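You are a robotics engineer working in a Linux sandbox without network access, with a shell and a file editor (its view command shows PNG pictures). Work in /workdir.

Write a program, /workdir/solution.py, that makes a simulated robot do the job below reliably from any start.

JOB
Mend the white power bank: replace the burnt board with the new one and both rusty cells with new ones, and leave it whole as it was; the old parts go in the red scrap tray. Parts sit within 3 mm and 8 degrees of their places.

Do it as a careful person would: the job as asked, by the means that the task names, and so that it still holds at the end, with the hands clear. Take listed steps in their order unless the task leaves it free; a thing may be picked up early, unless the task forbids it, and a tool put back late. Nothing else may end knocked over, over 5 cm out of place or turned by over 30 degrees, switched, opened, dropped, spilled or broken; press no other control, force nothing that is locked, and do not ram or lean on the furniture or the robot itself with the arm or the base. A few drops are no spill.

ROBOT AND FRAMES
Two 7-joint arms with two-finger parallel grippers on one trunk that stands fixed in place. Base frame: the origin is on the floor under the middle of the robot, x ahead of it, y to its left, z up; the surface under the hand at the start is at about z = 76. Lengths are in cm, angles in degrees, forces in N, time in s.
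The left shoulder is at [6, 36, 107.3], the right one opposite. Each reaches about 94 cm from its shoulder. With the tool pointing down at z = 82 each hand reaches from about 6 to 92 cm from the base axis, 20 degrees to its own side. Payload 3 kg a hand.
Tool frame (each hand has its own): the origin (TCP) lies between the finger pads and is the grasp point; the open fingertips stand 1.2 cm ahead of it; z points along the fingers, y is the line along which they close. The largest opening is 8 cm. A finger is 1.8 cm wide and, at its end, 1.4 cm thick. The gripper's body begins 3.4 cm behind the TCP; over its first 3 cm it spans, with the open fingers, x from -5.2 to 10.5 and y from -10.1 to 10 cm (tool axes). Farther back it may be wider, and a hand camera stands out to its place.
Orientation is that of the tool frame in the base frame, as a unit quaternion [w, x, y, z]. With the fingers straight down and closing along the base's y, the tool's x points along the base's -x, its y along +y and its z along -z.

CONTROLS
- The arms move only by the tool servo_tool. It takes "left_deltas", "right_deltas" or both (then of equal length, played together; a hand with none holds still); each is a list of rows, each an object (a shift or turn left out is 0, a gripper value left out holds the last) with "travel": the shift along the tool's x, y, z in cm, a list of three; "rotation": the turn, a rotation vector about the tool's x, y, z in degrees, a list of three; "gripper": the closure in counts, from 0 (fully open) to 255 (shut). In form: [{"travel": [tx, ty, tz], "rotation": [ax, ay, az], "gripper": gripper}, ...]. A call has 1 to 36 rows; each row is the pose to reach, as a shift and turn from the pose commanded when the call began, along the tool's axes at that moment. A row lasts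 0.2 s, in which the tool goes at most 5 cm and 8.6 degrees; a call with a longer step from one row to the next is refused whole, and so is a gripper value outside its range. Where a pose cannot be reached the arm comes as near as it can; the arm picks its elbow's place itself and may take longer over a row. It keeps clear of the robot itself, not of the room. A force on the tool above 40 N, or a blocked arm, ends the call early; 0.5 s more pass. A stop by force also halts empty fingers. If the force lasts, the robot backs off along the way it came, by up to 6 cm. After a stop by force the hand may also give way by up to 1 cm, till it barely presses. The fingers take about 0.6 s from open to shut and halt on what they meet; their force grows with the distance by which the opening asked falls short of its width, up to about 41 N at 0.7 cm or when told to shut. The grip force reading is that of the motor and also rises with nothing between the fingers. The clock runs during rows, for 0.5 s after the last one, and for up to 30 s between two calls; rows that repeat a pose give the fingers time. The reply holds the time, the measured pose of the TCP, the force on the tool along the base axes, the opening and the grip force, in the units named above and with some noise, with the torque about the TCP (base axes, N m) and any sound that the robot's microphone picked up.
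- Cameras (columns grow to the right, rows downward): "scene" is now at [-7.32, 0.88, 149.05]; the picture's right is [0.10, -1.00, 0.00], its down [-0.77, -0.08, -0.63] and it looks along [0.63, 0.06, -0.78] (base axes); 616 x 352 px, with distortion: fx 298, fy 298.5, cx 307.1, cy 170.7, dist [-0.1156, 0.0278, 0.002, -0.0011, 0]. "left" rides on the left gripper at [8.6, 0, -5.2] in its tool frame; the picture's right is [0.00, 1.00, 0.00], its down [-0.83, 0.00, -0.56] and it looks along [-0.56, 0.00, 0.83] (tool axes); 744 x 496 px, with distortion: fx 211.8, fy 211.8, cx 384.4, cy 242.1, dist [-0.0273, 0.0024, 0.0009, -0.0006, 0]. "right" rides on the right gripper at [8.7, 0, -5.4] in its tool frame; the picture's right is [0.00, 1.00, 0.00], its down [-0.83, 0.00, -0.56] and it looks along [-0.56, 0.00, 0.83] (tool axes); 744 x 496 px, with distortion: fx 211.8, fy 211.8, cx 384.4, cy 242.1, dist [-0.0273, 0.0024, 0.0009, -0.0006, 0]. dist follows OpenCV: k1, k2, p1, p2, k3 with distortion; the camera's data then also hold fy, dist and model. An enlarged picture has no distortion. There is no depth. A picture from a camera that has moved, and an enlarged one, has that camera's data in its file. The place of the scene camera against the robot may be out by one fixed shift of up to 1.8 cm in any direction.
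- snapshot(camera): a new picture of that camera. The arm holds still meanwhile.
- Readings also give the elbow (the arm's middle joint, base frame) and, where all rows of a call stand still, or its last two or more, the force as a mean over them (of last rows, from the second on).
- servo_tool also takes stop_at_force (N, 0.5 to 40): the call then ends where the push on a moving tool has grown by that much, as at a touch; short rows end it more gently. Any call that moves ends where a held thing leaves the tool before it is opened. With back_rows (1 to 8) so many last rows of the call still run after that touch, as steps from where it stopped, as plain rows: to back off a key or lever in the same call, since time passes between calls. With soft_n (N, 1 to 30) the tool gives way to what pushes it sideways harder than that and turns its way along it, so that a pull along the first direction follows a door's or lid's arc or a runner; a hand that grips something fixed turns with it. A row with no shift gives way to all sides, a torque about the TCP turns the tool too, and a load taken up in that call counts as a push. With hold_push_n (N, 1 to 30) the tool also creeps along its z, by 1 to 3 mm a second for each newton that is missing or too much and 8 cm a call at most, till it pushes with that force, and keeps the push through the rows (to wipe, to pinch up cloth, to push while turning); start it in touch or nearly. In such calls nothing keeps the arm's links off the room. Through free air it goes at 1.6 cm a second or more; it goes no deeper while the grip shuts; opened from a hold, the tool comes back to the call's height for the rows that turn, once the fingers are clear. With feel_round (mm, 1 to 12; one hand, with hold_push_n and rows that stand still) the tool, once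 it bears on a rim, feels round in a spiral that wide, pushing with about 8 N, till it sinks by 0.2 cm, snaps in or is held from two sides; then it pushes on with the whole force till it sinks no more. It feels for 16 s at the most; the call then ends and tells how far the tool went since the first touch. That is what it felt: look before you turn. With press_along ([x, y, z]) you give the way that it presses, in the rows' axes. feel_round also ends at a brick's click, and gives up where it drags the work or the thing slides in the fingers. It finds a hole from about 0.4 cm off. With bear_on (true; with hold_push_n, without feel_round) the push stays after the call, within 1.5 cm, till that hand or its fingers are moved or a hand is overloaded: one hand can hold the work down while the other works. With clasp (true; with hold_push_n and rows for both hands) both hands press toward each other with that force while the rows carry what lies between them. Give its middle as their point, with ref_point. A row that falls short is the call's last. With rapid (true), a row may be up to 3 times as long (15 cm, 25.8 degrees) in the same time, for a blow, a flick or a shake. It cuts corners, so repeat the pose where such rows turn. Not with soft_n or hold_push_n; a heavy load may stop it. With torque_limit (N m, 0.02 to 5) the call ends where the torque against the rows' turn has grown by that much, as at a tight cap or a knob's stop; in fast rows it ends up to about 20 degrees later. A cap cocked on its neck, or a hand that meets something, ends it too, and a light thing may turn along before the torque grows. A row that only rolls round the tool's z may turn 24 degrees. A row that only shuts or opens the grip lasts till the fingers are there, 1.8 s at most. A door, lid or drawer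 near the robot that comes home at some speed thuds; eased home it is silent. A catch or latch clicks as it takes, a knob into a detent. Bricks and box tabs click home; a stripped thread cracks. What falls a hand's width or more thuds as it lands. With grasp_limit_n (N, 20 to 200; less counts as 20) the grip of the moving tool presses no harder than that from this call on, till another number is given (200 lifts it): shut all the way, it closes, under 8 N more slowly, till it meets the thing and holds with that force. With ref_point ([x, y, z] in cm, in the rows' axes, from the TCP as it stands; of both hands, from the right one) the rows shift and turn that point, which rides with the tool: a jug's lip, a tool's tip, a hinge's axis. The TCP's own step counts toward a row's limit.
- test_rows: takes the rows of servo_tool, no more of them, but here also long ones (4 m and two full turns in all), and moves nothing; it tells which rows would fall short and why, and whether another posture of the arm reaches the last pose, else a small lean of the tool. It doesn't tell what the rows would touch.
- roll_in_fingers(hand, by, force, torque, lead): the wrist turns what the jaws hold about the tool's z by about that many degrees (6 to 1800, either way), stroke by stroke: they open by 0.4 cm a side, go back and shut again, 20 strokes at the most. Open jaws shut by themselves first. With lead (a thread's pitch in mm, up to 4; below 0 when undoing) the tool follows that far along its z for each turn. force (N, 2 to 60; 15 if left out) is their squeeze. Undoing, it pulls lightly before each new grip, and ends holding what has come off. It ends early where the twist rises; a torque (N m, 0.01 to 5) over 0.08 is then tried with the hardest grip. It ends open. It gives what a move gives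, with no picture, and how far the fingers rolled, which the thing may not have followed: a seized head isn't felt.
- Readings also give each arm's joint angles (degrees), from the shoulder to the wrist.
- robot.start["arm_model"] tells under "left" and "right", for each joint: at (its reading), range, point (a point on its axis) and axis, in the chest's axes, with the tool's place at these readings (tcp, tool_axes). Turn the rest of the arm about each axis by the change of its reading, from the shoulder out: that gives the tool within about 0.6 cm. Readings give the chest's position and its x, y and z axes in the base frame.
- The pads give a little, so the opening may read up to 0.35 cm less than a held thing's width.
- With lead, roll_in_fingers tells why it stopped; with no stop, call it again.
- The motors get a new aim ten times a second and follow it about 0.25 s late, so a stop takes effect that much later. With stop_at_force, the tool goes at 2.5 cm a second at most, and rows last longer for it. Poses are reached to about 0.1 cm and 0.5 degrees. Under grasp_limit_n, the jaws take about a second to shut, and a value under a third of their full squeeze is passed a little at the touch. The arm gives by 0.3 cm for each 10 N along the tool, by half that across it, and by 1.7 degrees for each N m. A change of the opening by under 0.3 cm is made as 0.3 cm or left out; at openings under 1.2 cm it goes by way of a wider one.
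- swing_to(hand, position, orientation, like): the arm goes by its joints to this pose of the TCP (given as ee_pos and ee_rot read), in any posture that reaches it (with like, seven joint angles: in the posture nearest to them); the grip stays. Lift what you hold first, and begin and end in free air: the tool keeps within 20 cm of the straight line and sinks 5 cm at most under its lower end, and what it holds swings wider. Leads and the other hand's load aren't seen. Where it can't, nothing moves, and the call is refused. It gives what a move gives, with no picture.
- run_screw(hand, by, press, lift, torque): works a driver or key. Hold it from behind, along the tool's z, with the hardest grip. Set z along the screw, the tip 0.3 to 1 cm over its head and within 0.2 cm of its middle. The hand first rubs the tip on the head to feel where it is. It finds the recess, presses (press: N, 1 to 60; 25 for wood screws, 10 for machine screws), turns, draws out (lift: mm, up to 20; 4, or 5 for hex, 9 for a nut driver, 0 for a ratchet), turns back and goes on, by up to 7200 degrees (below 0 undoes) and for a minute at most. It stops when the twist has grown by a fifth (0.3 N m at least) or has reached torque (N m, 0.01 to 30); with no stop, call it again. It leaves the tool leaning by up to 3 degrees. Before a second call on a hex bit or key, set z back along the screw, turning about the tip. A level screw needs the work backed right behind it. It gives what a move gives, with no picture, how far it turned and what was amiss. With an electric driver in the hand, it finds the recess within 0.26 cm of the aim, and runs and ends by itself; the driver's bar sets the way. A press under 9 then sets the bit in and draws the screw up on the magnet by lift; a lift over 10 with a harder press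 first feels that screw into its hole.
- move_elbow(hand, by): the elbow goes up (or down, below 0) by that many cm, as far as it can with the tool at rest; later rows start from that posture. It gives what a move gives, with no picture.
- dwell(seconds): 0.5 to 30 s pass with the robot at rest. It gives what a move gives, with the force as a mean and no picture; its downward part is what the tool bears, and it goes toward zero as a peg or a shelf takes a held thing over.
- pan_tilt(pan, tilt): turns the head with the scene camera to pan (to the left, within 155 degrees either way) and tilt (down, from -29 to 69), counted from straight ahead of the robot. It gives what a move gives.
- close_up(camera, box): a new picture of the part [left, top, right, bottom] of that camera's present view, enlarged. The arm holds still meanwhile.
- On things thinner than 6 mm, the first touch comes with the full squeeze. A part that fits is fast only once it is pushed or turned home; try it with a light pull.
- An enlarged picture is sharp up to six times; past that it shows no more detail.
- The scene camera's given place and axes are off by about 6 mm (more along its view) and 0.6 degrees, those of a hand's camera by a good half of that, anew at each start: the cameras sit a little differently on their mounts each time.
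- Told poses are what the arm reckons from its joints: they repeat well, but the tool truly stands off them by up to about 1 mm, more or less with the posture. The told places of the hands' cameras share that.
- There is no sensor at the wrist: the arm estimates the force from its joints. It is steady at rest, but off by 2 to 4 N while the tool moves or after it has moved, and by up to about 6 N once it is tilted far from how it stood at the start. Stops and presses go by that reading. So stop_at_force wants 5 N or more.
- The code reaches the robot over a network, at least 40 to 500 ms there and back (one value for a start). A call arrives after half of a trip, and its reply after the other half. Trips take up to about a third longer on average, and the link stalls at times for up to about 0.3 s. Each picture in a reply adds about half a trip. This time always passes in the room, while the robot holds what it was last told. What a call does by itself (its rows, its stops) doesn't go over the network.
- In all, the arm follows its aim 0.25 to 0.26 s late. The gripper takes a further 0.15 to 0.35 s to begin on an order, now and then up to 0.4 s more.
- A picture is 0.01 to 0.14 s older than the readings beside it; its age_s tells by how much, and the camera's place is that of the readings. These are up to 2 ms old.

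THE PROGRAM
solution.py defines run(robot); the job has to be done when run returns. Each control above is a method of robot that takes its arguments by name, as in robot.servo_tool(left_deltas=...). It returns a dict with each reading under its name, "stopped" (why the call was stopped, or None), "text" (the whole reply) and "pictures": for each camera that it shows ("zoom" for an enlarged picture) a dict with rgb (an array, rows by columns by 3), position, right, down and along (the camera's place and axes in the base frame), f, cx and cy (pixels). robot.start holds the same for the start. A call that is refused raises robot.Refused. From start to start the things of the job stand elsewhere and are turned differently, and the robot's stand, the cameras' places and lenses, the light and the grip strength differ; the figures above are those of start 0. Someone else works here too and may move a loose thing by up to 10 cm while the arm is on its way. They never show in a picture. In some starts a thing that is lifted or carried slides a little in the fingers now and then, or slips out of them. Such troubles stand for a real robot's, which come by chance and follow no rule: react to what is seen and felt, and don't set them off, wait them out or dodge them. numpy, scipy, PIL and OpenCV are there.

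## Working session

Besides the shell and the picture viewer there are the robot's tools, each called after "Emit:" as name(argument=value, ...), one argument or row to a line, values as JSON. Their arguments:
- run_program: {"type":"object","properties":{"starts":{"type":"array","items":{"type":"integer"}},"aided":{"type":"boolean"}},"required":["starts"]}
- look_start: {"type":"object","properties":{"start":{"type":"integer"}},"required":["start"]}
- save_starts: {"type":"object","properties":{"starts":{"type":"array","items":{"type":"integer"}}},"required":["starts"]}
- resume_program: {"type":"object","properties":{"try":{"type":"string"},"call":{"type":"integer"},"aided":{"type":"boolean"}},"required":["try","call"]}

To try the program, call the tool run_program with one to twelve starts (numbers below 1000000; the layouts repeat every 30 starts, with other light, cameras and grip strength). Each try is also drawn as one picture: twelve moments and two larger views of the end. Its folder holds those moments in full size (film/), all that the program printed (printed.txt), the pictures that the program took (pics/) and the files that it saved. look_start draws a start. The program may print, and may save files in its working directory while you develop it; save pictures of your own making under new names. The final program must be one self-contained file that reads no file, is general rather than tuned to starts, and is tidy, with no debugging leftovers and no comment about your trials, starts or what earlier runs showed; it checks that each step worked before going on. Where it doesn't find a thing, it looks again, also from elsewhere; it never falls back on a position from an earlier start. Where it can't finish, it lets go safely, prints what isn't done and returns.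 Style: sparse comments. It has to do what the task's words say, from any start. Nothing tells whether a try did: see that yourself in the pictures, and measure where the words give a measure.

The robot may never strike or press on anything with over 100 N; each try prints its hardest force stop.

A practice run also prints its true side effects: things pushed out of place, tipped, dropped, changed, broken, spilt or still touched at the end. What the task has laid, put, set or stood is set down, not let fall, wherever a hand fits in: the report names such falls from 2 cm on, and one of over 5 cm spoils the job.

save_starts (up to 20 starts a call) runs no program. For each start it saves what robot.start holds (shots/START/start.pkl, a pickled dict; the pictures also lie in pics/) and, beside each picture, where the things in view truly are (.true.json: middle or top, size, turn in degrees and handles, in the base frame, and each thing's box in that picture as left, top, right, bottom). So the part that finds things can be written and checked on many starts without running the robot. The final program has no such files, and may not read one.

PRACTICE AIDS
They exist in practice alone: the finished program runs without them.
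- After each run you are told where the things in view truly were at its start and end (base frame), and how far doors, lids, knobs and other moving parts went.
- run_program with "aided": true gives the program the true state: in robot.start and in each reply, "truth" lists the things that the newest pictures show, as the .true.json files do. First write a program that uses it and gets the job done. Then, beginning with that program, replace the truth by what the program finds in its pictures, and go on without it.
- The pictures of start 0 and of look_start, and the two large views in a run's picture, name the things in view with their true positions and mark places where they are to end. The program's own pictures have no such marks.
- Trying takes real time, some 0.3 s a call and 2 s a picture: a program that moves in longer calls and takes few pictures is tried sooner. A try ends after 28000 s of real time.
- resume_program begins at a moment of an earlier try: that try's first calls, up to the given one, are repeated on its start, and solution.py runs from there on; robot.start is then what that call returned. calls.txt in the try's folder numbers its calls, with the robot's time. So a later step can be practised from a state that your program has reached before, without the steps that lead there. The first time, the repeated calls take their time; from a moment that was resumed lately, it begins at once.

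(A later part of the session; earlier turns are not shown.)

```bash
cd /workdir && sed -n 1,390p dev/p6_job.py
```

```text
# ---------------------------------------------------------------- the job

SURVEY = ((-7, 30), (4, 24), (-3, 16), (8, 11), (-8, 5), (2, -1))
SHARE = 0.45  # of a model's edges that a picture has to show
CRUISE = BENCH + 8.7
SAG = 2.2  # room under a load for it to slide in the fingers


def upright(T, point):
    """T stood straight about one of its points."""
    return pose(apply(T, point)) @ turn(z=heading(T)) @ pose(-np.asarray(point, float))


def level_with(T, other):
    return raised(T, other[2, 3] - T[2, 3])


def off_floor(G, most, floor=BENCH):
    """Tool poses raised a little where the fingers would touch what lies under them."""
    return pose((floor + 0.2 - apply(G, TIPS)[..., 2].min(-1, keepdims=True)).clip(0, most) * (0, 0, 1)) @ G


def gripping(T, grip, floor=BENCH):
    G = T @ grip.pose @ turn(x=grip.roll)
    return off_floor(pose(G[..., :3, 3], (turn(z=grip.skew) @ G)[..., :3, :3]), 0.9, floor)


def squared(hold, grip):
    """The flat pads centre what they hold, and straighten it unless it is held by its ends."""
    return twist(untwist(hold @ grip.pose) * [1, 0, 1, grip.endwise, 1, grip.endwise]) @ inv(grip.pose)


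def apart(A, B, length, angle):
    v = untwist(inv(A) @ B)
    return norm(v[:3]) > length or norm(v[3:]) > angle


class Job:
    def __init__(self, robot):
        self.robot = robot
        self.arms = [Arm(robot, side) for side in ('right', 'left')]
        self.arm = self.bench = self.old_traces = None
        self.bank = Thing('power bank', BANK, 'mounted', shift())
        self.shell = Thing('shell', SHELL, 'mounted', shift(z=SHELL_SEAT))
        self.burnt = Thing('burnt board', BURNT, 'mounted', shift(z=BOARD_SEAT))
        self.spacer = Thing('spacer', SPACER, 'mounted', shift(z=SPACER_SEAT))
        self.slots = [Thing('cell', CELL, 'mounted', shift(x, 0, CELL_SEAT)) for x in SLOTS]
        self.tray = Thing('scrap tray', TRAY)
        self.cells = [Thing('new cell', CELL) for _ in range(2)]
        self.board = Thing('new board', BOARD, seat=self.burnt.seat)
        self.things = [self.bank, self.shell, self.burnt, self.spacer, *self.slots, self.tray, *self.cells, self.board]
        self.rusty, self.first_views, self.felt, self.litter = [], [], [], np.zeros((0, 3))

    def others(self, *without):
        return [thing for thing in self.things if thing.T is not None and thing not in without]

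    def at_bank(self, thing):
        return norm(thing.centre[:2] - self.bank.T[:2, 3]) < 4.5

    def heights(self, *without):
        P = [thing.points for thing in self.others(*without)] + self.felt
        if self.tray.T is not None:
            P.append(apply(self.tray.T, self.litter))
        return self.bench.heights(np.concatenate(P))

    # ------------------------------------------------------------ moving about

    def use(self, arm):
        for other in self.arms:
            if other.wound or other is not arm and other.miss(other.rest) > 1:
                self.arm = other
                self.hover(other.rest)
                other.unwind()
        self.arm = arm

    def hover(self, T, above=0.0):
        """Travels to a place over T, high enough to clear everything on the way."""
        arm = self.arm
        T, lift = raised(T, above), BENCH
        if self.bench:
            tops, bodies = self.heights(arm.load)[-1] + 0.7, [(hand(arm.width), 0)]
            floor = CRUISE if norm((T - arm.aim)[:2, 3]) > 7 else BENCH
            if arm.load:
                bodies.append((apply(arm.hold, arm.load.kind.skin), SAG))
            for step, (P, sag) in itertools.product([arm.aim, *arm.path([arm.aim, T], 1.5, 8)], bodies):
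                Q = arm.body(step, P)
                lift = max(lift, step[2, 3] + ((tops[self.bench.cells(Q)] + sag).clip(floor) - Q[:, 2]).max())
        ends = [raised(end, max(0, min(lift, 108) - end[2, 3])) for end in (arm.aim, T)]
        if arm.elbow[2] < 112:
            arm.read(self.robot.move_elbow(hand=arm.side, by=10))
        if not all(arm.miss(end) < 0.3 or arm.go(end) for end in ends):
            self.check_grip()
            easy = tool_pose(48, 12 * arm.sign, 102, spin=arm.middle / 2)
            arm.go(level_with(arm.aim, easy))
            if not arm.go(easy, level_with(T, easy), ends[1]):
                self.check_grip()
                raise Setback()

    def stand_over(self, point, height, spin):
        """Brings the hand to where its camera looks down on the point."""
        T = tool_pose(*point[:2], point[2] + height, spin=spin)
        self.hover(self.arm.within_reach(T @ shift(x=height / 5 - 7.5), 68))

    def ranked(self, arm, poses, costs, P, heights):
        """Yields the cost and number of the tool poses that are free, the cheapest first."""
        costs, waiting = costs + arm.strain(poses), []
        for k in np.argsort(costs)[:np.isfinite(costs).sum()]:
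            while waiting and waiting[0][0] <= costs[k]:
                yield heapq.heappop(waiting)
            cost = costs[k] + self.bench.crowding(heights, arm.body(poses[k], P))
            if np.isfinite(cost):
                heapq.heappush(waiting, (cost, k))
        yield from sorted(waiting)

    def reachable(self, poses, ranked, before=()):
        """The number of the first of the ranked poses that the arm can get to."""
        failed = []
        for _, k in ranked:
            if all(apart(poses[k], T, 8, 25) for T in failed):
                if self.arm.reaches(*before, raised(poses[k], 10), poses[k]):
                    return k
                failed.append(poses[k])
            if len(failed) == 4:
                break
        return None

    # ------------------------------------------------------------ finding things

    def find_bank(self):
        views = [View(picture) for picture in self.robot.start['pictures'].values()]
        for pan, tilt in ((0, 50), (25, 45), (-25, 45), (0, 62), (None, None)):
            score, self.bank.T = find(BANK, views, grid(np.arange(25., 90), np.arange(-45., 45), (0,)), loose=False)
            if score > 0.8:
                return
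            if pan is None:
                raise Trouble('the power bank is not to be seen')
            self.use(None)
            self.robot.pan_tilt(pan=pan, tilt=tilt)
            views = [View(self.robot.snapshot(camera='scene')['pictures']['scene'])]

    def overviews(self, jitter):
        views, middle = [], self.bench.middle if self.bench else self.bank.T[:2, 3]
        for arm in sorted(self.arms, key=lambda arm: arm is not self.arm):
            self.use(arm)
            if not arm.load and arm.width < 7.5:
                arm.jaws(8)
            for k, (dx, dy) in enumerate(SURVEY):
                x, y = middle + [dx + arm.sign, dy * arm.sign] + random.uniform(-jitter, jitter, 2)
                self.hover(arm.within_reach(tool_pose(x, y, 104 + 3 * (k % 2)), 66))
                views.append(arm.overview())
        self.use(next((arm for arm in self.arms if arm.load), self.arm))
        return views

    def masked(self, thing, look, views):
        """The views without the other things; a part out of the bank can only be where the bench has changed."""
        shapes = []
        for other in self.others(thing):
            bears = (other is self.tray or other.state == 'mounted') and other.kind.colour is not thing.kind.colour
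            for P in (apply(other.T, solid.corners) for solid in other.kind.solids if not solid.mark):
                shapes.append((P, P[:, 2].max() if bears else 1000))
        shapes.sort(key=lambda shape: shape[0][:, 2].max())
        earlier = () if look in (TRAY, CELL, BOARD) else self.first_views
        return [view.without(shapes, earlier, look is RUSTY) for view in views]

    def places(self, thing):
        """Where a loose thing may be: on the bench, on something low, or on the vice and the bank."""
        xy = self.bench.places[self.bench.distance(self.bench.top).ravel() < 4][::3]
        if thing.kind in (BURNT, RUSTY) and self.tray.T is not None:
            xy = xy[(abs((xy - self.tray.T[:2, 3]) @ self.tray.T[:2, :2]) > (7, 5.5)).any(1)]
        near = xy[norm(xy - self.bank.T[:2, 3]) < 8]
        heights = (0,) if thing is self.tray else np.arange(0, 12, 0.8)
        return np.concatenate([np.insert(xy if height < 2 else near, 2, height, 1) for height in heights])

    def spot(self, thing, views, before, bar):
        looks = (BOARD, BOARD_BACK) if thing.fallen and thing.kind is BOARD else (thing.kind,)
        finds = [find(look, self.masked(thing, look, views), self.places(thing), look is not TRAY) for look in looks]
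        score, T = max(finds, key=lambda pair: pair[0])
        if score > bar:
            turned = before is not None and lean(T) < 45 and T[:3, 0] @ before[:3, 0] < 0
            thing.T = T @ turn(z=180 * turned)
            thing.rough = thing.fallen or thing.kind is BOARD or lean(T) > 6

    def survey(self, lost=None):
        """Looks over the whole bench with both hands, and finds the loose things that are not where they were."""
        views, loose = [], [thing for thing in self.things if thing.state == 'loose']
        before = [thing.T for thing in loose]
        for jitter, bar in ((0, 0.95), (4, 0.8), (0, 0.7), (7, 0.6)):
            newest = self.overviews(jitter)
            views = views[-len(newest):] + newest
            if not self.bench:
                self.bench, self.first_views = Bench(self.bank.T[:2, 3]), newest
                near = [*self.bank.T[:2, 3], 0] + grid((-1, 0, 1), (-1, 0, 1), (0,))
                self.bank.T = find(BANK, views, near, loose=False)[1]
                self.shell.T = self.bank.T @ self.shell.seat
            for thing in loose:
                if thing is lost or thing.T is None or likeness(thing.kind, newest, thing.T[None])[0] < 0.7:
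                    thing.T = None
            for thing, T in zip(loose, before):
                if thing.T is None:
                    self.spot(thing, views, T, bar)
            missing = [thing for thing in loose if thing.T is None]
            for thing in missing:
                thing.fallen = True
            if not missing:
                self.bench.chart(newest, self.others(self.arm.load))
                for view in newest:
                    view.masks.clear()
                return
        raise Trouble(f'the {missing[0].name} is not to be found')

    def blockers(self, thing):
        return [other.body for other in self.others(thing) if other.state != 'loose']

    def refit(self, thing, views, spread, scales=(1, 2)):
        """Fits a thing's model to the views; returns the share of its edges that they show, 0 if too few."""
        best, step = SHARE, None
        for scale in scales:
            T, share = fit_pose(views, thing.kind.solids, thing.T, thing.centre, np.multiply(spread, scale),
                                self.blockers(thing), thing.T)
            if share > best:
                best, step = share + 0.03, T @ inv(thing.T)
            if best > 0.75:
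                break
        for other in self.others():
            if step is not None and (other is thing or thing is self.bank and other.state == 'mounted'):
                other.T = step @ other.T
        return 0 if step is None else best

    def sight_bank(self, part):
        """Takes the bank's place anew, as this arm in this posture sees it."""
        view = self.arm.look(np.r_[apply(self.bank.T, hoop(5.3, 3.3, (3.2,))), part.points], 5)
        if not self.refit(self.bank, [view], (0.1, 0.1, 0.05, 0.1, 0.1, 0.3), (1, 3)):
            raise Lost(self.bank)
        return view

    def overlook_bank(self):
        """A view of the bank from across its row of cells."""
        if not (self.arm and self.arm.load):
            self.use(min(self.arms, key=lambda arm: arm.span(self.bank.T @ shift(z=20) @ DOWN)))
        self.hover(tool_pose(*self.bank.T[:2, 3], 96, spin=heading(self.bank.T) % 180 - 90 + self.arm.middle / 3))
        view = self.arm.look(np.r_[self.bank.points, apply(self.bank.T @ self.shell.seat, SHELL.skin)])
        if not self.refit(self.bank, [view], (0.5, 0.5, 0.1, 0.1, 0.1, 2)):
            raise Trouble('the vice is not to be seen')
        return view

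    def examine(self, thing, grip):
        """Finds a loose thing's exact pose from straight above and from over the grip; returns the views."""
        arm, views = self.arm, []
        for back in (6, 0):
            G = gripping(thing.T, grip, thing.floor)
            self.hover(arm.within_reach(pose(-back * G[:3, 0] * [1, 1, 0]) @ raised(G, 4), 69))
            views.append(arm.look(thing.points, 25))
            share = self.refit(thing, views, (0.4, 0.4, 0.4, 4, 4, 4), (1, 0.5, 1, 2))
        if thing.fallen and thing.rough and thing.kind.flat:
            thing.T, share = way_up(thing, views, self.blockers(thing))
        if share < SHARE:
            raise Lost(thing)
        return views

    def choices(self, thing):
        """The poses of a thing that look alike and count alike."""
        T = thing.T
        if thing.kind.spins is ROUND and lean(T) > 45:
            T = T @ turn(z=np.degrees(np.arctan2(T[2, 1], T[2, 0])))
        if thing.state == 'mounted':
            return T @ np.array([turn(z=spin) for spin in thing.kind.spins if spin % 180 == 0])
        return T @ np.array([turn(z=spin) for spin in thing.kind.spins])

    def orient(self, thing):
        """Takes a close look, and tells a board's ends by its traces and a lying cell's by its button."""
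        poses = self.choices(thing)
        options = [(cost, arm, grip, T) for arm in self.arms for grip in thing.kind.grips
                   for cost, T in zip(arm.strain(gripping(poses, grip)) + 2 * grip.cost, poses)]
        _, arm, grip, thing.T = min(options, key=lambda option: option[0])
        self.use(arm)
        views = self.examine(thing, grip)
        if thing.kind is BOARD and lean(thing.T) < 60:
            if self.old_traces is None:
                return
            if sum(agreement(self.old_traces, traces(view, thing.T)) for view in views) < 0:
                thing.T = thing.T @ turn(z=180)
        elif thing.kind is CELL and lean(thing.T) > 45 and not self.button_up(thing, views[1]):
            thing.T = thing.T @ shift(z=6.39) @ turn(y=180)
        thing.rough = False

    def button_up(self, thing, view):
        near = apply(inv(thing.T), view.T[:3, 3])[2] > 3.2
        ring = shade([view], green, apply(thing.T, hoop(0.6, 0.6, (6.39 * near,)))).mean()
        return (ring > 0.5) == near

    def sight_tray(self):
        """Takes the tray's place anew; returns the view."""
        tray = self.tray
        tray.T = shift(*tray.T[:2, 3], BENCH) @ turn(z=heading(tray.T))
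        view = self.arm.look(tray.points, 20)
        if not self.refit(tray, [view], (0.4, 0.4, 0.03, 0.1, 0.1, 2)):
            raise Lost(tray)
        return view

    def check_tray(self):
        """Maps what lies in the tray; returns by how many square centimetres that has grown."""
        self.stand_over(self.tray.centre, 14, self.arm.stance(self.arm.aim)[5])
        view = self.sight_tray()
        P = grid(np.arange(-25, 26) / 4, np.arange(-19, 20) / 4, (TRAY_FLOOR + 0.8,))
        floor = view.read(view.mask(redness), apply(self.tray.T, P).reshape(51, 39, 3))
        taken = floor < 0.3 * np.nanpercentile(floor, 70)
        before, self.litter = len(self.litter), P[ndimage.binary_opening(taken, np.ones((3, 3))).ravel()] + (0, 0, 1.1)
        return (len(self.litter) - before) / 16

    # ------------------------------------------------------------ places to put things

    def spots(self, thing, rest=UPRIGHT):
        """Bare places on the bench, away from the work that is still to be done."""
        bench, middle, heights = self.bench, self.bank.T[:2, 3], self.heights(thing)
        tops = heights[-1]
        room = bench.distance(~ndimage.binary_closing(bench.bare, iterations=5) | (tops > BENCH + 0.5))
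        tall = bench.distance(tops > BENCH + 4)
        v = grid(middle[0] + range(-20, 12, 2), middle[1] + range(-36, 37, 2), (0,), (0,), (0,), range(0, 360, 30))
        poses = resting(thing.kind, rest, v)
        P = apply(poses, thing.kind.skin[::7])
        if thing.kind.flat:  # it needs room to tip over, too
            P = np.concatenate([P, P - 1.4 * (P[..., 2:] - BENCH) * poses[:, None, :3, 2]], 1)
        cells = bench.cells(P)
        room, tall = room[cells].min(0), tall[cells].min(0)
        costs = norm(v[:, :2] - middle) / 20 + (4 - room).clip(0) / 2 + (9 - tall).clip(0) / 3
        for other in self.others(thing):
            if other.state == 'loose':
                costs += ((20 if other is self.tray else 16) - norm(v[:, :2] - other.centre[:2])).clip(0) / 3
        if thing.kind.spins is not ROUND:
            costs += (wrap(v[:, 5] - heading(self.bank.T)) / 60) ** 2
        poses, costs = poses[room > 1.2], costs[room > 1.2]
        if rest is LYING:
            takes = gripping(poses, RIGHTING)
            costs += np.minimum(*[arm.strain(takes) for arm in self.arms])
            costs += [bench.crowding(heights, apply(G, RIGHTING.hand)) for G in takes]
        return poses, costs

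    def scrap_spots(self, thing):
        """Places in the tray, best along a wall; a cell may be let go with one end a little raised."""
        rests, headings = [(turn(x=roll), 0) for roll in (0, 180, *both(90))], range(0, 360, 90)
        if thing.kind is RUSTY:
            rests = [(turn(y=side * (90 - slope)), slope / 10) for side in (-1, 1) for slope in (0, 12, 22, 30)]
            headings = range(0, 360, 15)
        v = grid(np.arange(-4.9, 5, 0.7), np.arange(-3.4, 3.5, 0.85), (TRAY_FLOOR,), (0,), (0,), headings)
        tray = shift(*self.tray.T[:2, 3]) @ turn(z=heading(self.tray.T))
        gaps = self.bench.distance(np.isfinite(self.bench.stack(apply(self.tray.T, self.litter))))
        poses, costs = [], []
        for rest, cost in rests:
            T = resting(thing.kind, rest, v)
            P = apply(T, thing.kind.skin[::5])
            inside = (abs(P[..., :2]) < (6, 4.5)).all((1, 2))
            T, P = tray @ T[inside], P[inside]
            gap = gaps[self.bench.cells(apply(tray, P))].min(0)
            T[gap < 0.3, 2, 3] += 1.9
            poses.append(T)
            central = (3.5 - norm(P[..., :2]).min(1)).clip(0)
            costs.append(cost + 1.5 * central + 3 * (1.2 - gap).clip(0) + 12 * (gap < 0.3))
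        return np.concatenate(poses), np.concatenate(costs)

    def seats(self, thing):
        poses = [self.bank.T @ thing.seat @ turn(z=spin) for spin in thing.kind.spins if spin % 180 == 0]
        return np.array(poses), np.zeros(len(poses))

    # ------------------------------------------------------------ picking up

    def plan(self, thing, goals):
        """The best arm and grip for taking a thing to one of the goals."""
        spun, (poses, costs), heights = self.choices(thing), goals(thing), self.heights(thing)
        floor, in_bank = thing.floor, self.at_bank(thing) and lean(thing.T) < 20
        seating, options = goals == self.seats, []
        for arm, grip in itertools.product(self.arms, thing.kind.grips):
            if seating and not grip.exact:
                continue
            takes = gripping(spun, grip, floor)
            take = list(self.ranked(arm, takes, 0, PALM if in_bank else grip.hand, heights))
            if take:
                k = take[0][1]
                puts = off_floor(poses @ inv(squared(inv(takes[k]) @ spun[k], grip)), 0.3)
                put = list(itertools.islice(self.ranked(arm, puts, costs, PALM if seating else grip.hand, heights), 40))
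                if put:
                    cost = grip.cost + take[0][0] + put[0][0] + 0.5 * (arm is not self.arm)
                    options.append((cost, arm, grip, takes, take, puts, put))
        for _, arm, grip, takes, take, puts, put in sorted(options, key=lambda option: option[0])[:8]:
            self.use(arm)
            k = self.reachable(takes, take)
            if k is not None and self.reachable(puts, put, [raised(takes[k], 10)]) is not None:
                thing.T = spun[k]
                return grip
```

```bash
cd /workdir && sed -n 391,770p dev/p6_job.py
```

```text
        return None

    def pick(self, thing, grip):
        arm = self.arm
        arm.jaws(grip.opening)
        if thing.state == 'mounted':
            self.hover(gripping(thing.T, grip), 4)
            self.sight_bank(thing)
        else:
            self.examine(thing, grip)
        if lean(thing.T) < 2.5:
            thing.T = upright(thing.T, grip.pose[:3, 3])
        G = gripping(thing.T, grip, thing.floor)
        self.hover(G, 4)
        if not self.descend(G):
            self.felt.append(apply(arm.at, grid((0,), both(grip.opening / 2 + 1), (1.1,))))
            arm.go(raised(G, 4), pace=1)
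            raise Lost(thing)
        if arm.miss(G) > 0.12:
            arm.settle(G)
        if grip.roll:  # the thing needs room to stand up between the fingers
            arm.jaws(0.6)
            arm.go(raised(arm.aim, 0.4), pace=0.3)
        arm.jaws(0)
        if abs(arm.width - grip.width) > 0.1 + 0.08 * grip.width:
            arm.jaws(grip.opening)
            arm.go(raised(G, 4), pace=1)
            raise Lost(thing)
        arm.hold = arm.first_hold = squared(inv(arm.at) @ thing.T, grip)
        arm.load, arm.grip, arm.secure, thing.state, self.felt = thing, grip, True, 'held', []
        arm.go(raised(arm.aim, 1 + thing.kind.entry if self.at_bank(thing) else 1.5), pace=0.5)
        self.check_grip()

    def check_grip(self):
        arm = self.arm
        if arm.load and arm.width < arm.grip.width / 2:
            arm.load.fallen = True
            raise Lost(self.let_go())

    def check_hold(self, view):
        """Measures how the load, if there is one, sits in the fingers; True if it has not moved there."""
        arm, thing, before = self.arm, self.arm.load, self.arm.hold
        if not thing:
            return True
        self.check_grip()
        guesses = [(0, 0, (0.05, 0.03, 0.05, 0.2, 0.5, 0.3)), (0, 0, (0.4, 0.03, 0.5, 0.2, 6, 0.3))]
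        guesses += [(slide, swing, (0.4, 0.05, 0.4, 3, 7, 8 if arm.grip.endwise else 1))
                    for swing in (0, *both(14, 28, 45)) for slide in (0.7, 1.4, 2.1, 0)]
        best, found = 0.42, None
        for k, (slide, swing, spread) in enumerate(guesses):
            T = arm.at @ squared(inv(arm.at) @ raised(arm.at @ turn(y=swing) @ before, -slide), arm.grip)
            for _ in range(1 + (k > 1)):
                T, share = fit_pose([view], thing.kind.solids, T, arm.at[:3, 3], spread, self.blockers(thing), arm.at)
            if share > best + 0.08:
                best, found = share, T
            if k and best > 0.6:
                break
        if found is not None:
            thing.T, arm.hold = found, inv(arm.at) @ found
        arm.secure = found is not None and not apart(inv(arm.hold), inv(arm.first_hold), 1, 12)
        return not apart(inv(before), inv(arm.hold), 0.3, 3)

    def let_go(self):
        arm, thing = self.arm, self.arm.load
        arm.load, thing.state = None, 'loose'
        arm.jaws(arm.grip.opening)
        return thing

    def take(self, thing, goals):
        """Picks a thing up as the goals need it; else moves it or a neighbour to a better place and returns False."""
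        if self.arm.load is thing:
            return True
        if thing.rough:
            self.orient(thing)
        grip = self.plan(thing, goals)
        if grip:
            self.pick(thing, grip)
            return True
        loose = [other for other in self.others(thing, self.tray) if other.state == 'loose']
        for other in sorted([thing, *loose], key=lambda other: norm(other.centre - thing.centre)):
            if norm(other.centre - thing.centre) < 14 and self.move_aside(other):
                return False
        if not self.felt:
            raise Trouble(f'there is no way to take the {thing.name}')
        self.felt = []
        return False

    def move_aside(self, thing):
        if thing.rough:
            self.orient(thing)
        rests = thing.kind.rests
        if thing.kind.flat and lean(thing.T) > 60:
            rests = [*TOPPLING, turn(x=np.degrees(np.arctan2(*thing.T[2, 1:3])))]
        ways = [functools.partial(self.spots, rest=rest) for rest in rests]
        for goals in ways:
            grip = self.plan(thing, goals)
            if grip:
                self.pick(thing, grip)
                if not (self.lay(thing, goals) or self.lay(thing, ways[-1])):
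                    raise Trouble(f'there is no room for the {thing.name}')
                return True
        return False

    # ------------------------------------------------------------ putting down

    def choose(self, thing, goals):
        arm = self.arm
        poses, costs = goals(thing)
        puts, P = off_floor(poses @ inv(arm.hold), 0.5), PALM if goals == self.seats else arm.grip.hand
        for _ in range(2):
            k = self.reachable(puts, self.ranked(arm, puts, costs, P, self.heights(thing)))
            if k is not None:
                return poses[k]
            self.hover(arm.rest)
            arm.unwind()
        return None

    def descend(self, G):
        """A touch is believed only if it is felt again at a slow pace."""
        arm = self.arm
        return arm.go(G, touch=7) or 'blocked' not in (arm.stopped or '') and arm.go(G, pace=0.2, touch=7)

    def lower(self, G, slow):
        """Goes down till the load touches; returns how far over G that was."""
        arm = self.arm
        there = raised(arm.aim, G[2, 3] - arm.at[2, 3])
        if arm.at[2, 3] < G[2, 3] + slow or self.descend(raised(there, slow)):
            arm.go(raised(there, -0.4), pace=0.1, touch=6)
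        self.check_grip()
        return arm.at[2, 3] - G[2, 3]

    def lay(self, thing, goals):
        arm, scrapping = self.arm, goals == self.scrap_spots
        self.hover(arm.aim)
        self.check_hold(arm.look(thing.points, 25))
        for _ in range(4):
            goal = self.choose(thing, goals)
            if goal is None:
                return False
            self.hover(goal @ inv(arm.hold), 3)
            if scrapping:
                before = self.tray.T
                self.sight_tray()
                if apart(before, self.tray.T, 0.6, 2):
                    self.check_tray()
                    continue
            if not self.check_hold(arm.look(thing.points, 25)):
                continue
            G = goal @ inv(arm.hold)
            arm.go(level_with(G, arm.at))
            short = self.lower(G, 0.6)
            if short < 0.5 or short < 2.5 and not (self.check_hold(arm.look(thing.points, 25)) and arm.secure):
                self.let_go()
                arm.go(raised(arm.aim, 4), pace=1)
                if scrapping:
                    self.write_off(thing)
                elif not self.refit(thing, [arm.look(thing.points, 25)], (0.2, 0.2, 0.1, 1, 1, 2)):
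                    raise Lost(thing)
                return True
            arm.go(raised(arm.aim, 3), pace=1)
            self.survey()
        return False

    def write_off(self, thing):
        T, thing.T, thing.state = thing.T, None, 'scrapped'
        if self.check_tray() < 3:
            thing.T, thing.state = T, 'loose'
            raise Lost(thing)

    def line_up(self, thing, seat):
        """The tool pose that puts the load into its seat; None if the load has just slid."""
        view = self.sight_bank(thing)
        if not (self.check_hold(view) and self.arm.secure):
            return None
        goal = self.bank.T @ seat
        if thing is self.board:
            self.refit(self.spacer, [view], (0.06, 0.06, 0.02, 0.2, 0.2, 0.4))
        if thing in (self.board, self.shell):
            goal[:2] = upright(self.spacer.T, (0, 0, 0.9))[:2]
        return goal @ inv(self.arm.hold)

    def insert(self, thing, goal):
        """Brings the load down from over its seat; True if it went all the way in."""
        arm, entry, seat = self.arm, thing.kind.entry, inv(self.bank.T) @ goal
        G = self.line_up(thing, seat)
        for height in (entry + 1, entry + 0.6):
            if G is not None:
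                arm.go(level_with(G, arm.at))
                self.descend(raised(G, height))
                G = self.line_up(thing, seat)
        if G is None or arm.at[2, 3] > G[2, 3] + entry + 1:
            return False
        arm.settle(level_with(G, arm.at))
        slack = 0.5 if thing is self.shell else 0.2
        if self.lower(G, entry + 0.3) > slack:
            if not self.check_hold(arm.look(thing.points, 25)):
                return False
            arm.servo([row(np.zeros(6))] * 3, hold_push_n=10, feel_round=3)
            self.check_grip()
        return arm.at[2, 3] - G[2, 3] < slack

    def seat(self, thing):
        """Puts a held part into the bank; one that is held badly is laid aside to be gripped anew."""
        arm = self.arm
        goal = self.choose(thing, self.seats) if arm.secure else None
        if goal is None:
            self.lay(thing, self.spots)
            return False
        self.hover(goal @ inv(arm.hold), thing.kind.entry + 1)
        if not self.insert(thing, goal):
            inside = max(goal[2, 3] + thing.kind.entry - thing.T[2, 3], 0)
            arm.go(raised(arm.aim, inside + 1.5), pace=0.5)
            return False
        self.let_go()
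        thing.state = 'mounted'
        arm.go(raised(arm.aim, 4), pace=1)
        if not self.find_at_seat(thing, self.sight_bank(thing)):
            raise Lost(thing)
        return thing.state == 'mounted'

    def find_at_seat(self, thing, view):
        """Whether the view shows the part at its seat; it counts as mounted only if it sits right."""
        before = thing.T
        thing.T = seat = min(self.seats(thing)[0], key=lambda T: norm(untwist(inv(T) @ before)))
        core = thing.kind.core
        top = apply(seat, core[core[:, 2] == core[:, 2].max()])
        there = (shade([view], thing.kind.colour, top).mean() > 0.3
                 and self.refit(thing, [view], (0.1, 0.1, 0.06, 0.5, 0.5, 1)))
        thing.state = 'mounted' if there and not apart(seat, thing.T, 0.3, 4) else 'loose'
        if not there:
            thing.T = before
        return there

    # ------------------------------------------------------------ the steps

    def recover(self, thing):
        """Looks for a thing in its seat, in the tray if it is scrap, and then all over the bench."""
        if thing is self.bank or self.at_bank(thing):
            view = self.overlook_bank()
            if thing is self.bank or thing.seat is not None and self.find_at_seat(thing, view):
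                return
        if thing.kind in (BURNT, RUSTY) and self.check_tray() >= 3:
            thing.state, thing.T = 'scrapped', None
        else:
            self.survey(thing)

    def persist(self, attempt):
        lost = []
        for _ in range(12):
            try:
                while lost:
                    self.recover(lost[-1])
                    lost.pop()
                if attempt():
                    return
            except Setback as setback:
                lost += [thing for thing in setback.args if thing not in lost]
        raise Trouble('the step went wrong again and again')

    def park(self, thing):
        if thing.state == 'loose' and not self.at_bank(thing):
            return True
        return self.take(thing, self.spots) and self.lay(thing, self.spots)

    def scrap(self, thing):
        if thing.state != 'scrapped' and self.take(thing, self.scrap_spots) and not self.lay(thing, self.scrap_spots):
            self.lay(thing, self.spots)
        return thing.state == 'scrapped'

    def mount(self, thing):
        return thing.state == 'mounted' or self.take(thing, self.seats) and self.seat(thing)

    def prepare(self):
        for arm in self.arms:
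            if not any(arm.find_camera() for _ in range(2)):
                raise Trouble(f'the {arm.side} camera does not show the fingers')
        self.find_bank()
        self.survey()
        self.persist(lambda: self.check_tray() is not None)
        self.overlook_bank()
        for thing in self.things:
            if thing.state == 'mounted':
                thing.T = self.bank.T @ thing.seat
        return True

    def study_board(self):
        self.stand_over(self.burnt.centre, 4, heading(self.bank.T) % 180 - 90)
        views = [self.arm.look(self.burnt.points, 25)]
        if not self.refit(self.burnt, views, (0.15, 0.15, 0.05, 0.3, 0.3, 1)):
            raise Lost(self.bank)
        self.old_traces = traces(views[0], self.burnt.T)
        return True

    def sort_cells(self):
        views = []
        for spin in (0, self.arm.middle / 3, self.arm.middle):
            self.stand_over(apply(self.bank.T, (0, 0, 9.2)), 8, spin)
            views.append(self.arm.look(np.concatenate([cell.points for cell in self.slots]), 20))
            fresh = [shade(views, green, apply(cell.T, hoop(0.62, 0.62, (6.39,)))).mean() for cell in self.slots]
            order = np.argsort(fresh)
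            if fresh[order[2]] > fresh[order[1]] + 0.4:
                self.rusty = [self.slots[k] for k in sorted(order[:2])]
                for old, new in zip(self.rusty, self.cells):
                    old.name, old.kind, new.seat = 'rusty cell', RUSTY, old.seat
                return True
        raise Trouble('the rusty cells cannot be told from the good ones')

    def press_shell(self):
        arm = self.arm
        arm.jaws(0)
        for force in (25, 30):
            top = tool_pose(*apply(self.bank.T, (0, 0, SHELL_SEAT + 7.69 + 1.22)), spin=arm.stance(arm.aim)[5])
            self.hover(top, 2)
            self.lower(top, 1)
            arm.servo([row(np.zeros(6))] * 10, hold_push_n=force)
            snapped, proud = 'snap' in arm.text, arm.at[2, 3] - top[2, 3]
            arm.go(raised(top, 4), pace=1)
            if snapped:
                return True
        if proud > 0.15:
            raise Trouble('the shell does not snap home')
        return True

    def clear_hands(self):
        self.use(None)
        return True

    def steps(self):
        return [('finding the parts', self.prepare),
                ('taking the shell off', lambda: self.park(self.shell)),
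                ('looking at the burnt board', self.study_board),
                ('scrapping the burnt board', lambda: self.scrap(self.burnt)),
                ('taking the spacer off', lambda: self.park(self.spacer)),
                ('finding the rusty cells', self.sort_cells),
                ('scrapping the first rusty cell', lambda: self.scrap(self.rusty[0])),
                ('scrapping the second rusty cell', lambda: self.scrap(self.rusty[1])),
                ('fitting the first new cell', lambda: self.mount(self.cells[0])),
                ('fitting the second new cell', lambda: self.mount(self.cells[1])),
                ('putting the spacer back', lambda: self.mount(self.spacer)),
                ('fitting the new board', lambda: self.mount(self.board)),
                ('putting the shell back', lambda: self.mount(self.shell)),
                ('pressing the shell home', self.press_shell),
                ('clearing the hands', self.clear_hands)]

    def give_up(self):
        """Sets down what a hand holds and takes both hands clear."""
        for arm in self.arms:
            self.arm = arm
                if arm.load and not self.lay(arm.load, self.spots):
                    self.lay(arm.load, functools.partial(self.spots, rest=arm.load.kind.rests[-1]))
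                if arm.load:
                    self.lower(raised(arm.at, BENCH - arm.load.points[:, 2].min()), 1)
                    self.let_go()
            self.clear_hands()


def run(robot):
    job = Job(robot)
    steps = job.steps()
    for done, (_, step) in enumerate(steps):
        try:
            job.persist(step)
        except Exception as problem:
            job.give_up()
            print(f'Stopped: {problem}. Not done: ' + ', '.join(name for name, _ in steps[done:-1]) + '.')
            return
    print('The power bank is mended and the old parts are in the scrap tray.')
```

```bash
cd /workdir && cat dev/t31.py dev/off3.py dev/t16.py dev/dbg.py; ls runs | tail -30; df -h . | tail -1
```

```text
exec(open('/workdir/dev/off3.py').read())
job=loadjob('051_start1079','viewstate2'); V=loadviews('051_start1079',2); th=job.spacer
print(th.T[:3,3]); T=shift(50,46.45,76)@turn(z=90)
M=job.masked(th,SPACER,V)
for name,VV in (('masked',M),('plain',V)): print(name,[round(float(shade(VV,col,apply(T,p),2).mean()),2) for col,p,w in SPACER.probes])
ims=[]; c=np.array([50,46.45,76.5])
for v,m in zip(V,M):
    u=v.pixels(c).round().astype(int)
    if v.inside(u,2):
        print(u,v.rgb[u[1],u[0]],round(float(shade([m],orange,apply(T,SPACER.core)).mean()),2),round(float(shade([v],orange,apply(T,SPACER.core)).mean()),2),round(float(shade([m],orange,apply(T,SPACER.probes[1][1])).mean()),2))
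        ims.append(crop(v,c,50,2))
sheet(ims,4)
import sys,json,glob,pickle,time,os
exec(open('/workdir/dev/off2.py').read())
KINDS={n:k for n,k in list(globals().items()) if isinstance(k,Kind)}
def sol(n): return KINDS[n].solids if isinstance(n,str) else fingers(n)
def unpack(p):
    return View({**p,'rgb':cv2.imdecode(p['jpg'],1)},p['T'],[(sol(n),t) for n,t in p['blockers']])
def rundir(r): return glob.glob(f'/workdir/runs/{r}')[0] if '_' in r else sorted(glob.glob(f'/workdir/runs/*_start{r}'))[-1]
def loadsurvey(r,k=1):
    V,corner,th=pickle.load(open(f'{rundir(r)}/survey{k}.pkl','rb'))
    return [unpack(p) for p in V],Bench(corner+Bench.STEP*np.array(Bench.SHAPE)/2),[Thing(n,KINDS[k],s,None,T) for n,k,T,s in th]
def loadfit(r,k):
    V,name,T,centre,spread,bl,axes,T1=pickle.load(open(f'{rundir(r)}/fit{k:03d}.pkl','rb'))
    return [unpack(p) for p in V],KINDS[name].solids,T,centre,spread,[(sol(n),t) for n,t in bl],axes,T1
def showmap(b,things=()):
    H=np.maximum(b.clutter,BENCH-1)
    im=cv2.applyColorMap(((H-BENCH+1)*15).clip(0,255).astype(np.uint8),cv2.COLORMAP_TURBO)
    im[b.bare&(H<BENCH)]=(60,80,100)
    for t in things: im[b.cells(t.points)]=255
    return im
class FakeRobot:
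    Refused=ValueError
    def __init__(s):
        s.start=pickle.load(open('/workdir/shots/0/start.pkl','rb'))
    def test_rows(s,**k): return {'text':''}
def loadjob(r,k):
    st=pickle.load(open(f'{rundir(r)}/'+(k if isinstance(k,str) else f'state{k:02d}')+'.pkl','rb')); job=Job(FakeRobot())
    for t,d in zip(job.things,st['things']): t.__dict__.update(d); t.kind=KINDS[d['kind']]
    job.bench=Bench.__new__(Bench); job.bench.__dict__.update(st['bench']); job.rusty=[job.slots[k] for k in st['rusty']]; job.litter,job.old_traces=st['litter'],st['traces']
    job.first_views=[unpack(p) for p in st['first']]
    for a,(m,tm,aim,lens) in zip(job.arms,st['arms']):
        a.mount,a.told_mount,a.aim,a.lens=m,tm,aim,lens; a.at=aim
        if a.side==st['arm']: job.arm=a
    def use(arm): job.arm=arm
    job.use=use
    return job
def loadviews(r,k): return [unpack(p) for p in pickle.load(open(f'{rundir(r)}/views{k}.pkl','rb'))]
def crop(v,c,h=60,sc=3,items=()):
    u=v.pixels(np.array(c,float)).round().astype(int).clip(-100,800); im=np.pad(draw(v,items,sc),((200*sc,200*sc),(200*sc,200*sc),(0,0)))
    return im[(u[1]+200-h)*sc:(u[1]+200+h)*sc,(u[0]+200-h)*sc:(u[0]+200+h)*sc]
exec(open('/workdir/dev/off3.py').read())
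_find=find
def find(*a,**k):
    global LASTS
    r=_find(*a,**k); LASTS=r[0]; return r
for d in sorted(glob.glob('/workdir/runs/02[46]_*'))[int(sys.argv[1])::2]:
    r=os.path.basename(d)
    j=loadjob(r,1); V,b,things=loadsurvey(r,1); out=[]
    loose=[t for t in j.things if t.state=='loose']; old=[t.T for t in loose]
    oldc=[t.centre for t in loose]
    for t in loose: t.T=None
    for t,T in zip(loose,old):
        j.spot(t,V,None,0.95)
        if t.T is None: out.append(f'{t.name} MISSING {LASTS:.2f}'); continue
        k=int(np.argmin([norm(t.centre-c) for c in oldc])); ax=2 if t.kind is CELL else 0
        out.append(f'{t.name[-5:]} {LASTS:.2f} d{norm(t.centre-oldc[k]):.2f} a{np.degrees(np.arccos(min(1,abs(t.T[:3,ax]@old[k][:3,ax])))):.0f} l{lean(t.T):.0f}/{lean(old[k]):.0f}')
    print(r,' | '.join(out),flush=True)
    for t,o in ((j.cells[0],j.board),(j.board,j.cells[0])):
        keep=t.T,o.T; c=o.centre; t.T=o.T=None
        s=_find(t.kind,j.masked(t,t.kind,V),[*c[:2],0]+grid(np.arange(-2,2.1,.5),np.arange(-2,2.1,.5),(0,.8,1.6)))[0]; t.T,o.T=keep
        print(f'      {o.name} as {t.name} {s:.2f}',end='')
    print()


# ================================================================ development wrapper
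import pickle, time, os, traceback, glob, re
np.set_printoptions(precision=2, suppress=True, linewidth=220)
_S = {'n': 0, 'f': None, 't': 0, 'calls': 0, 'truth': {}, 't0': time.time()}
def LOG(*a):
    print(f"[{_S['calls']} {_S['t']:.0f}s]", *a, file=_S['f'], flush=True)
class _Robot:
    def __init__(self, r): self.r = r; self.start = r.start; self.Refused = r.Refused
    def __getattr__(self, k):
        f = getattr(self.r, k)
        def g(**kw):
            out = f(**kw); _S['calls'] += 1; _S['t'] = out.get('t', _S['t'])
            txt = out.get('text', '')
            heard = [l for l in txt.split('\n') if 'heard' in l or 'feel' in l or 'felt' in l]
            opts = {a: b for a, b in kw.items() if 'deltas' not in a}
            if k != 'test_rows' and (out.get('stopped') or heard or 'hold_push_n' in kw or k == 'move_elbow'):
                side = 'left' if 'left_deltas' in kw or kw.get('hand') == 'left' else 'right'
                LOG('   ', k, opts, 'STOP:', out.get('stopped'), heard, out.get(side + '_ee_pos'), 'F', out.get(side + '_force'), 'w', out.get(side + '_gripper_width'))
            if k == 'test_rows' and 'fall short' in txt: LOG('    test_rows:', txt[:230].replace('\n', ' '))
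            for s in ('left', 'right'):
                if s + '_elbow' in out and out[s + '_elbow'][2] < 112: LOG('    low elbow', s, out[s + '_elbow'])
            for s in ('left', 'right'):
                J = out.get(s + '_joint angles')
                if J is not None:
                    if k == 'swing_to' and kw['hand'] == s and (abs(_S.get(s, J)[2]) > 50 or out.get('stopped') or abs(J[2]) > 20): LOG('    swung', s, _S.get(s), '->', J, out.get('stopped'))
                    _S[s] = J; _S['top'] = np.maximum(_S.get('top', 0), np.abs(J))
            if k == 'servo_tool' and ('short' in txt or 'reach' in txt): LOG('    short:', [l[:260] for l in txt.split('\n') if 'short' in l or 'reach' in l])
            odd = [l for l in txt.split('\n') if re.search('leant|hardest press|touch|bump|knock', l) and l != _S.get('odd')]
            if odd: _S['odd'] = odd[-1]; LOG('    ODD', odd)
            if 'truth' in out: _S['truth'] = out['truth']
            return out
        return g
def _draw(v, solids, T, blockers, text):
    im = v.rgb[:, :, ::-1].copy()
    P, _ = rims(v, solids, inv(v.T) @ T, blockers)
    for u in v.pixels(apply(T, P)): cv2.circle(im, (int(u[0] * 16), int(u[1] * 16)), 12, (255, 0, 255), -1, cv2.LINE_AA, 4)
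    cv2.putText(im, text, (4, 14), 0, 0.5, (0, 255, 255), 1)
    return im
_fit_pose = fit_pose
def fit_pose(views, solids, T, centre, spread, blockers=(), axes=np.eye(4)):
    T1, share = _fit_pose(views, solids, T, centre, spread, blockers, axes)
    F = pose(centre, axes[:3, :3]); _S['n'] += 1
    name = next((n for n, k in globals().items() if isinstance(k, Kind) and k.solids is solids), '?')
    LOG(f"    fit{_S['n']:03d} {name} v{len(views)} sp{spread[0]:.2f} share {share:.2f} d", untwist(inv(F) @ T1 @ inv(T) @ F), 'at', T1[:3, 3], f'h{heading(T1):.1f} l{lean(T1):.1f}')
    cv2.imwrite(f"fit{_S['n']:03d}.jpg", _draw(views[-1], solids, T1, blockers, f"{_S['n']} {name} {share:.2f}"), [1, 80])
    pickle.dump(([_pack(v) for v in views], name, T, centre, spread, [(_name(s), t) for s, t in blockers], axes, T1), open(f"fit{_S['n']:03d}.pkl", 'wb'))
    return T1, share
def _name(solids):
    return next((n for n, k in globals().items() if isinstance(k, Kind) and k.solids is solids), None) or -2 * solids[0].corners[:, 1].max()
def _pack(v):
    return dict(jpg=cv2.imencode('.jpg', v.rgb, [1, 97])[1], f=v.f, cx=v.centre[0], cy=v.centre[1], T=v.T, blockers=[(_name(s), t) for s, t in v.blockers])
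_find = find
def find(kind, views, places, loose=True):
    sc, T = _find(kind, views, places, loose)
    LOG('    find', next(n for n, k in globals().items() if k is kind), f'{sc:.2f}', None if T is None else (apply(T, kind.middle), f'h{heading(T):.0f} l{lean(T):.0f}'))
    return sc, T
def _wrap(cls, name, before=None, after=None):
    f = getattr(cls, name)
    def g(self, *a, **k):
        if before: before(self, *a, **k)
        try: r = f(self, *a, **k)
        except Lost as e:
            if not getattr(e, 'logged', 0): e.logged = 1; LOG('  LOST', e.args[0].name, 'in', name, 'line', traceback.extract_tb(e.__traceback__)[-1].lineno)
            raise
        if after: after(self, r, *a, **k)
        return r
    setattr(cls, name, g)
def _gd(g): return None if g is None else (untwist(inv(DOWN) @ g.pose)[[0, 2, 4, 5]], g.width, g.skew)
def _survey_saved(self, views, things):
    _S['sv'] = _S.get('sv', 0) + 1
    pickle.dump(([_pack(v) for v in views], self.corner, [(t.name, _name(t.kind.solids), t.T, t.state) for t in things]), open(f"survey{_S['sv']}.pkl", 'wb'))
_wrap(Bench, 'chart', _survey_saved)
_wrap(Job, 'plan', after=lambda s, r, t, *a: LOG('  plan', t.name, s.arm.side, _gd(r), None if r is None else s.arm.stance(gripping(t.T, r))))
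_wrap(Job, 'choose', after=lambda s, r, t, *a: LOG('  choose', None if r is None else (s.arm.stance(r @ inv(s.arm.hold)), f'lean {lean(r):.0f}')))
_wrap(Job, 'pick', after=lambda s, r, t, g: LOG('  picked', t.name, 'w', s.arm.width, 'hold', untwist(s.arm.hold @ g.pose)))
_wrap(Job, 'lower', after=lambda s, r, G, *a: LOG(f'  lower short {r:.2f}', untwist(inv(G) @ s.arm.at)))
_wrap(Job, 'check_hold', after=lambda s, r, v: s.arm.load and LOG('  hold', r, untwist(s.arm.hold @ s.arm.grip.pose), 'w', s.arm.width))
_wrap(Arm, 'jaws', after=lambda s, r, w: w < 1 and LOG('  jaws', w, '->', s.width, s.at[:3, 3]))
_wrap(Arm, 'settle', after=lambda s, r, T: LOG('  settled', untwist(inv(T) @ s.at)))
_wrap(Arm, 'find_camera', after=lambda s, r: LOG('  camera', r, untwist(inv(s.told_mount) @ s.mount)))
for _n in ('seat', 'lay', 'examine', 'hover', 'sight_bank'): _wrap(Job, _n)
_wrap(Job, 'check_tray', after=lambda s, r: LOG(f'  tray grown {r:.1f} total {len(s.litter) / 16:.1f}'))
_wrap(Job, 'find_at_seat', after=lambda s, r, t, v: LOG('  seated', r and t.state == 'mounted', r, untwist(inv(s.bank.T @ t.seat) @ t.T)))
_wrap(Job, 'recover', lambda s, t: LOG('  RECOVER', t.name, t.state))
_wrap(Job, 'sort_cells', after=lambda s, r: LOG('  rusty', [s.slots.index(c) for c in s.rusty]))
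_wrap(Job, 'button_up', after=lambda s, r, t, v: LOG('  button_up', r, apply(inv(t.T), v.T[:3, 3])))
_agreement = agreement
def agreement(a, b):
    r = _agreement(a, b); LOG(f'  traces agree {r:.2f}'); return r
_overviews = Job.overviews
def _ov(self, jitter):
    V = _overviews(self, jitter); _S['ov'] = _S.get('ov', 0) + 1
    pickle.dump([_pack(v) for v in V], open(f"views{_S['ov']}.pkl", 'wb')); pickle.dump(_state(self), open(f"viewstate{_S['ov']}.pkl", 'wb')) if self.bench else 0
    LOG('  overviews', _S['ov'])
    return V
Job.overviews = _ov
_likeness = likeness
def likeness(kind, views, poses):
    r = _likeness(kind, views, poses)
    if len(poses) == 1: LOG('    likeness', next(n for n, k in globals().items() if k is kind), r)
    return r
def _state(job):
    kinds = {k: n for n, k in globals().items() if isinstance(k, Kind)}
    return dict(things=[{**t.__dict__, 'kind': kinds[t.kind]} for t in job.things], bench=job.bench and job.bench.__dict__, rusty=[job.slots.index(c) for c in job.rusty], first=[_pack(v) for v in job.first_views], litter=job.litter, traces=job.old_traces,
                arm=job.arm and job.arm.side, arms=[(a.mount, a.told_mount, a.aim, {**a.lens, 'rgb': np.zeros(a.lens['rgb'].shape[:2], bool)}) for a in job.arms], calls=_S['calls'])
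def _restore(job, st):
    for t, d in zip(job.things, st['things']): t.__dict__.update(d); t.kind = globals()[d['kind']]; t.rough = d.get('rough', not d.get('oriented') or (t.T is not None and lean(t.T) > 6))
    job.bench = Bench.__new__(Bench); job.bench.__dict__.update(st['bench']); job.rusty = [job.slots[k] for k in st['rusty']]; job.litter, job.old_traces = st['litter'], st['traces']
    job.first_views = [View({**p, 'rgb': cv2.imdecode(p['jpg'], 1)}, p['T'], [(fingers(n), t) for n, t in p['blockers']]) for p in st['first']]
    for a, (m, tm, aim, lens) in zip(job.arms, st['arms']):
        a.mount, a.told_mount, a.aim, a.lens = m, tm, aim, lens
        if a.miss(a.aim) > 1: a.aim = a.at
        if a.side == st['arm']: job.arm = a
    _S['calls'] = st['calls']
_steps = Job.steps
def _logged_steps(job):
    first = 0
    if RESUME:
        first = RESUME[1]; _restore(job, pickle.load(open(f'/workdir/runs/{RESUME[0]}/state{first:02d}.pkl', 'rb')))
    def step(k, name, f):
        def g():
            if _S.get('step') != k:
                _S['step'] = k
                LOG(f'STEP {k} {name}  (real {time.time() - _S["t0"]:.0f}s)')
                if k: pickle.dump(_state(job), open(f'state{k:02d}.pkl', 'wb'))
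            try: return f()
            except Lost: raise
            except Trouble: pickle.dump(_state(job), open('state99.pkl', 'wb')); LOG(traceback.format_exc()); raise
            except BaseException: LOG(traceback.format_exc()); raise
        return g
    return [(name, step(k, name, f)) for k, (name, f) in enumerate(_steps(job)) if first <= k <= LAST or k == len(_steps(job)) - 1]
Job.steps = _logged_steps
_run = run
def run(robot):
    _S['f'] = open('log.txt', 'w'); r = _Robot(robot)
    if RESUME: r.start = {**robot.start, 'pictures': {s: robot.snapshot(camera=s)['pictures'][s] for s in ('left', 'right')}}
    try: _run(r)
    except Exception as e: print('EXC', repr(e)); LOG(traceback.format_exc())
    LOG('END', _S.get('top'))
036_start200
037_start200
038_start200
039_start181
040_start181
041_start181
042_start200
043_start200
044_start200
045_start200
046_start200
047_start186
048_start1066
048_start1067
048_start1068
048_start1069
048_start1070
048_start1071
048_start1072
048_start1073
049_start1068
050_start1068
051_start1074
051_start1075
051_start1076
051_start1077
051_start1078
051_start1079
051_start1098
051_start1099
/dev/vda        252G   17G   66G  20% /
```

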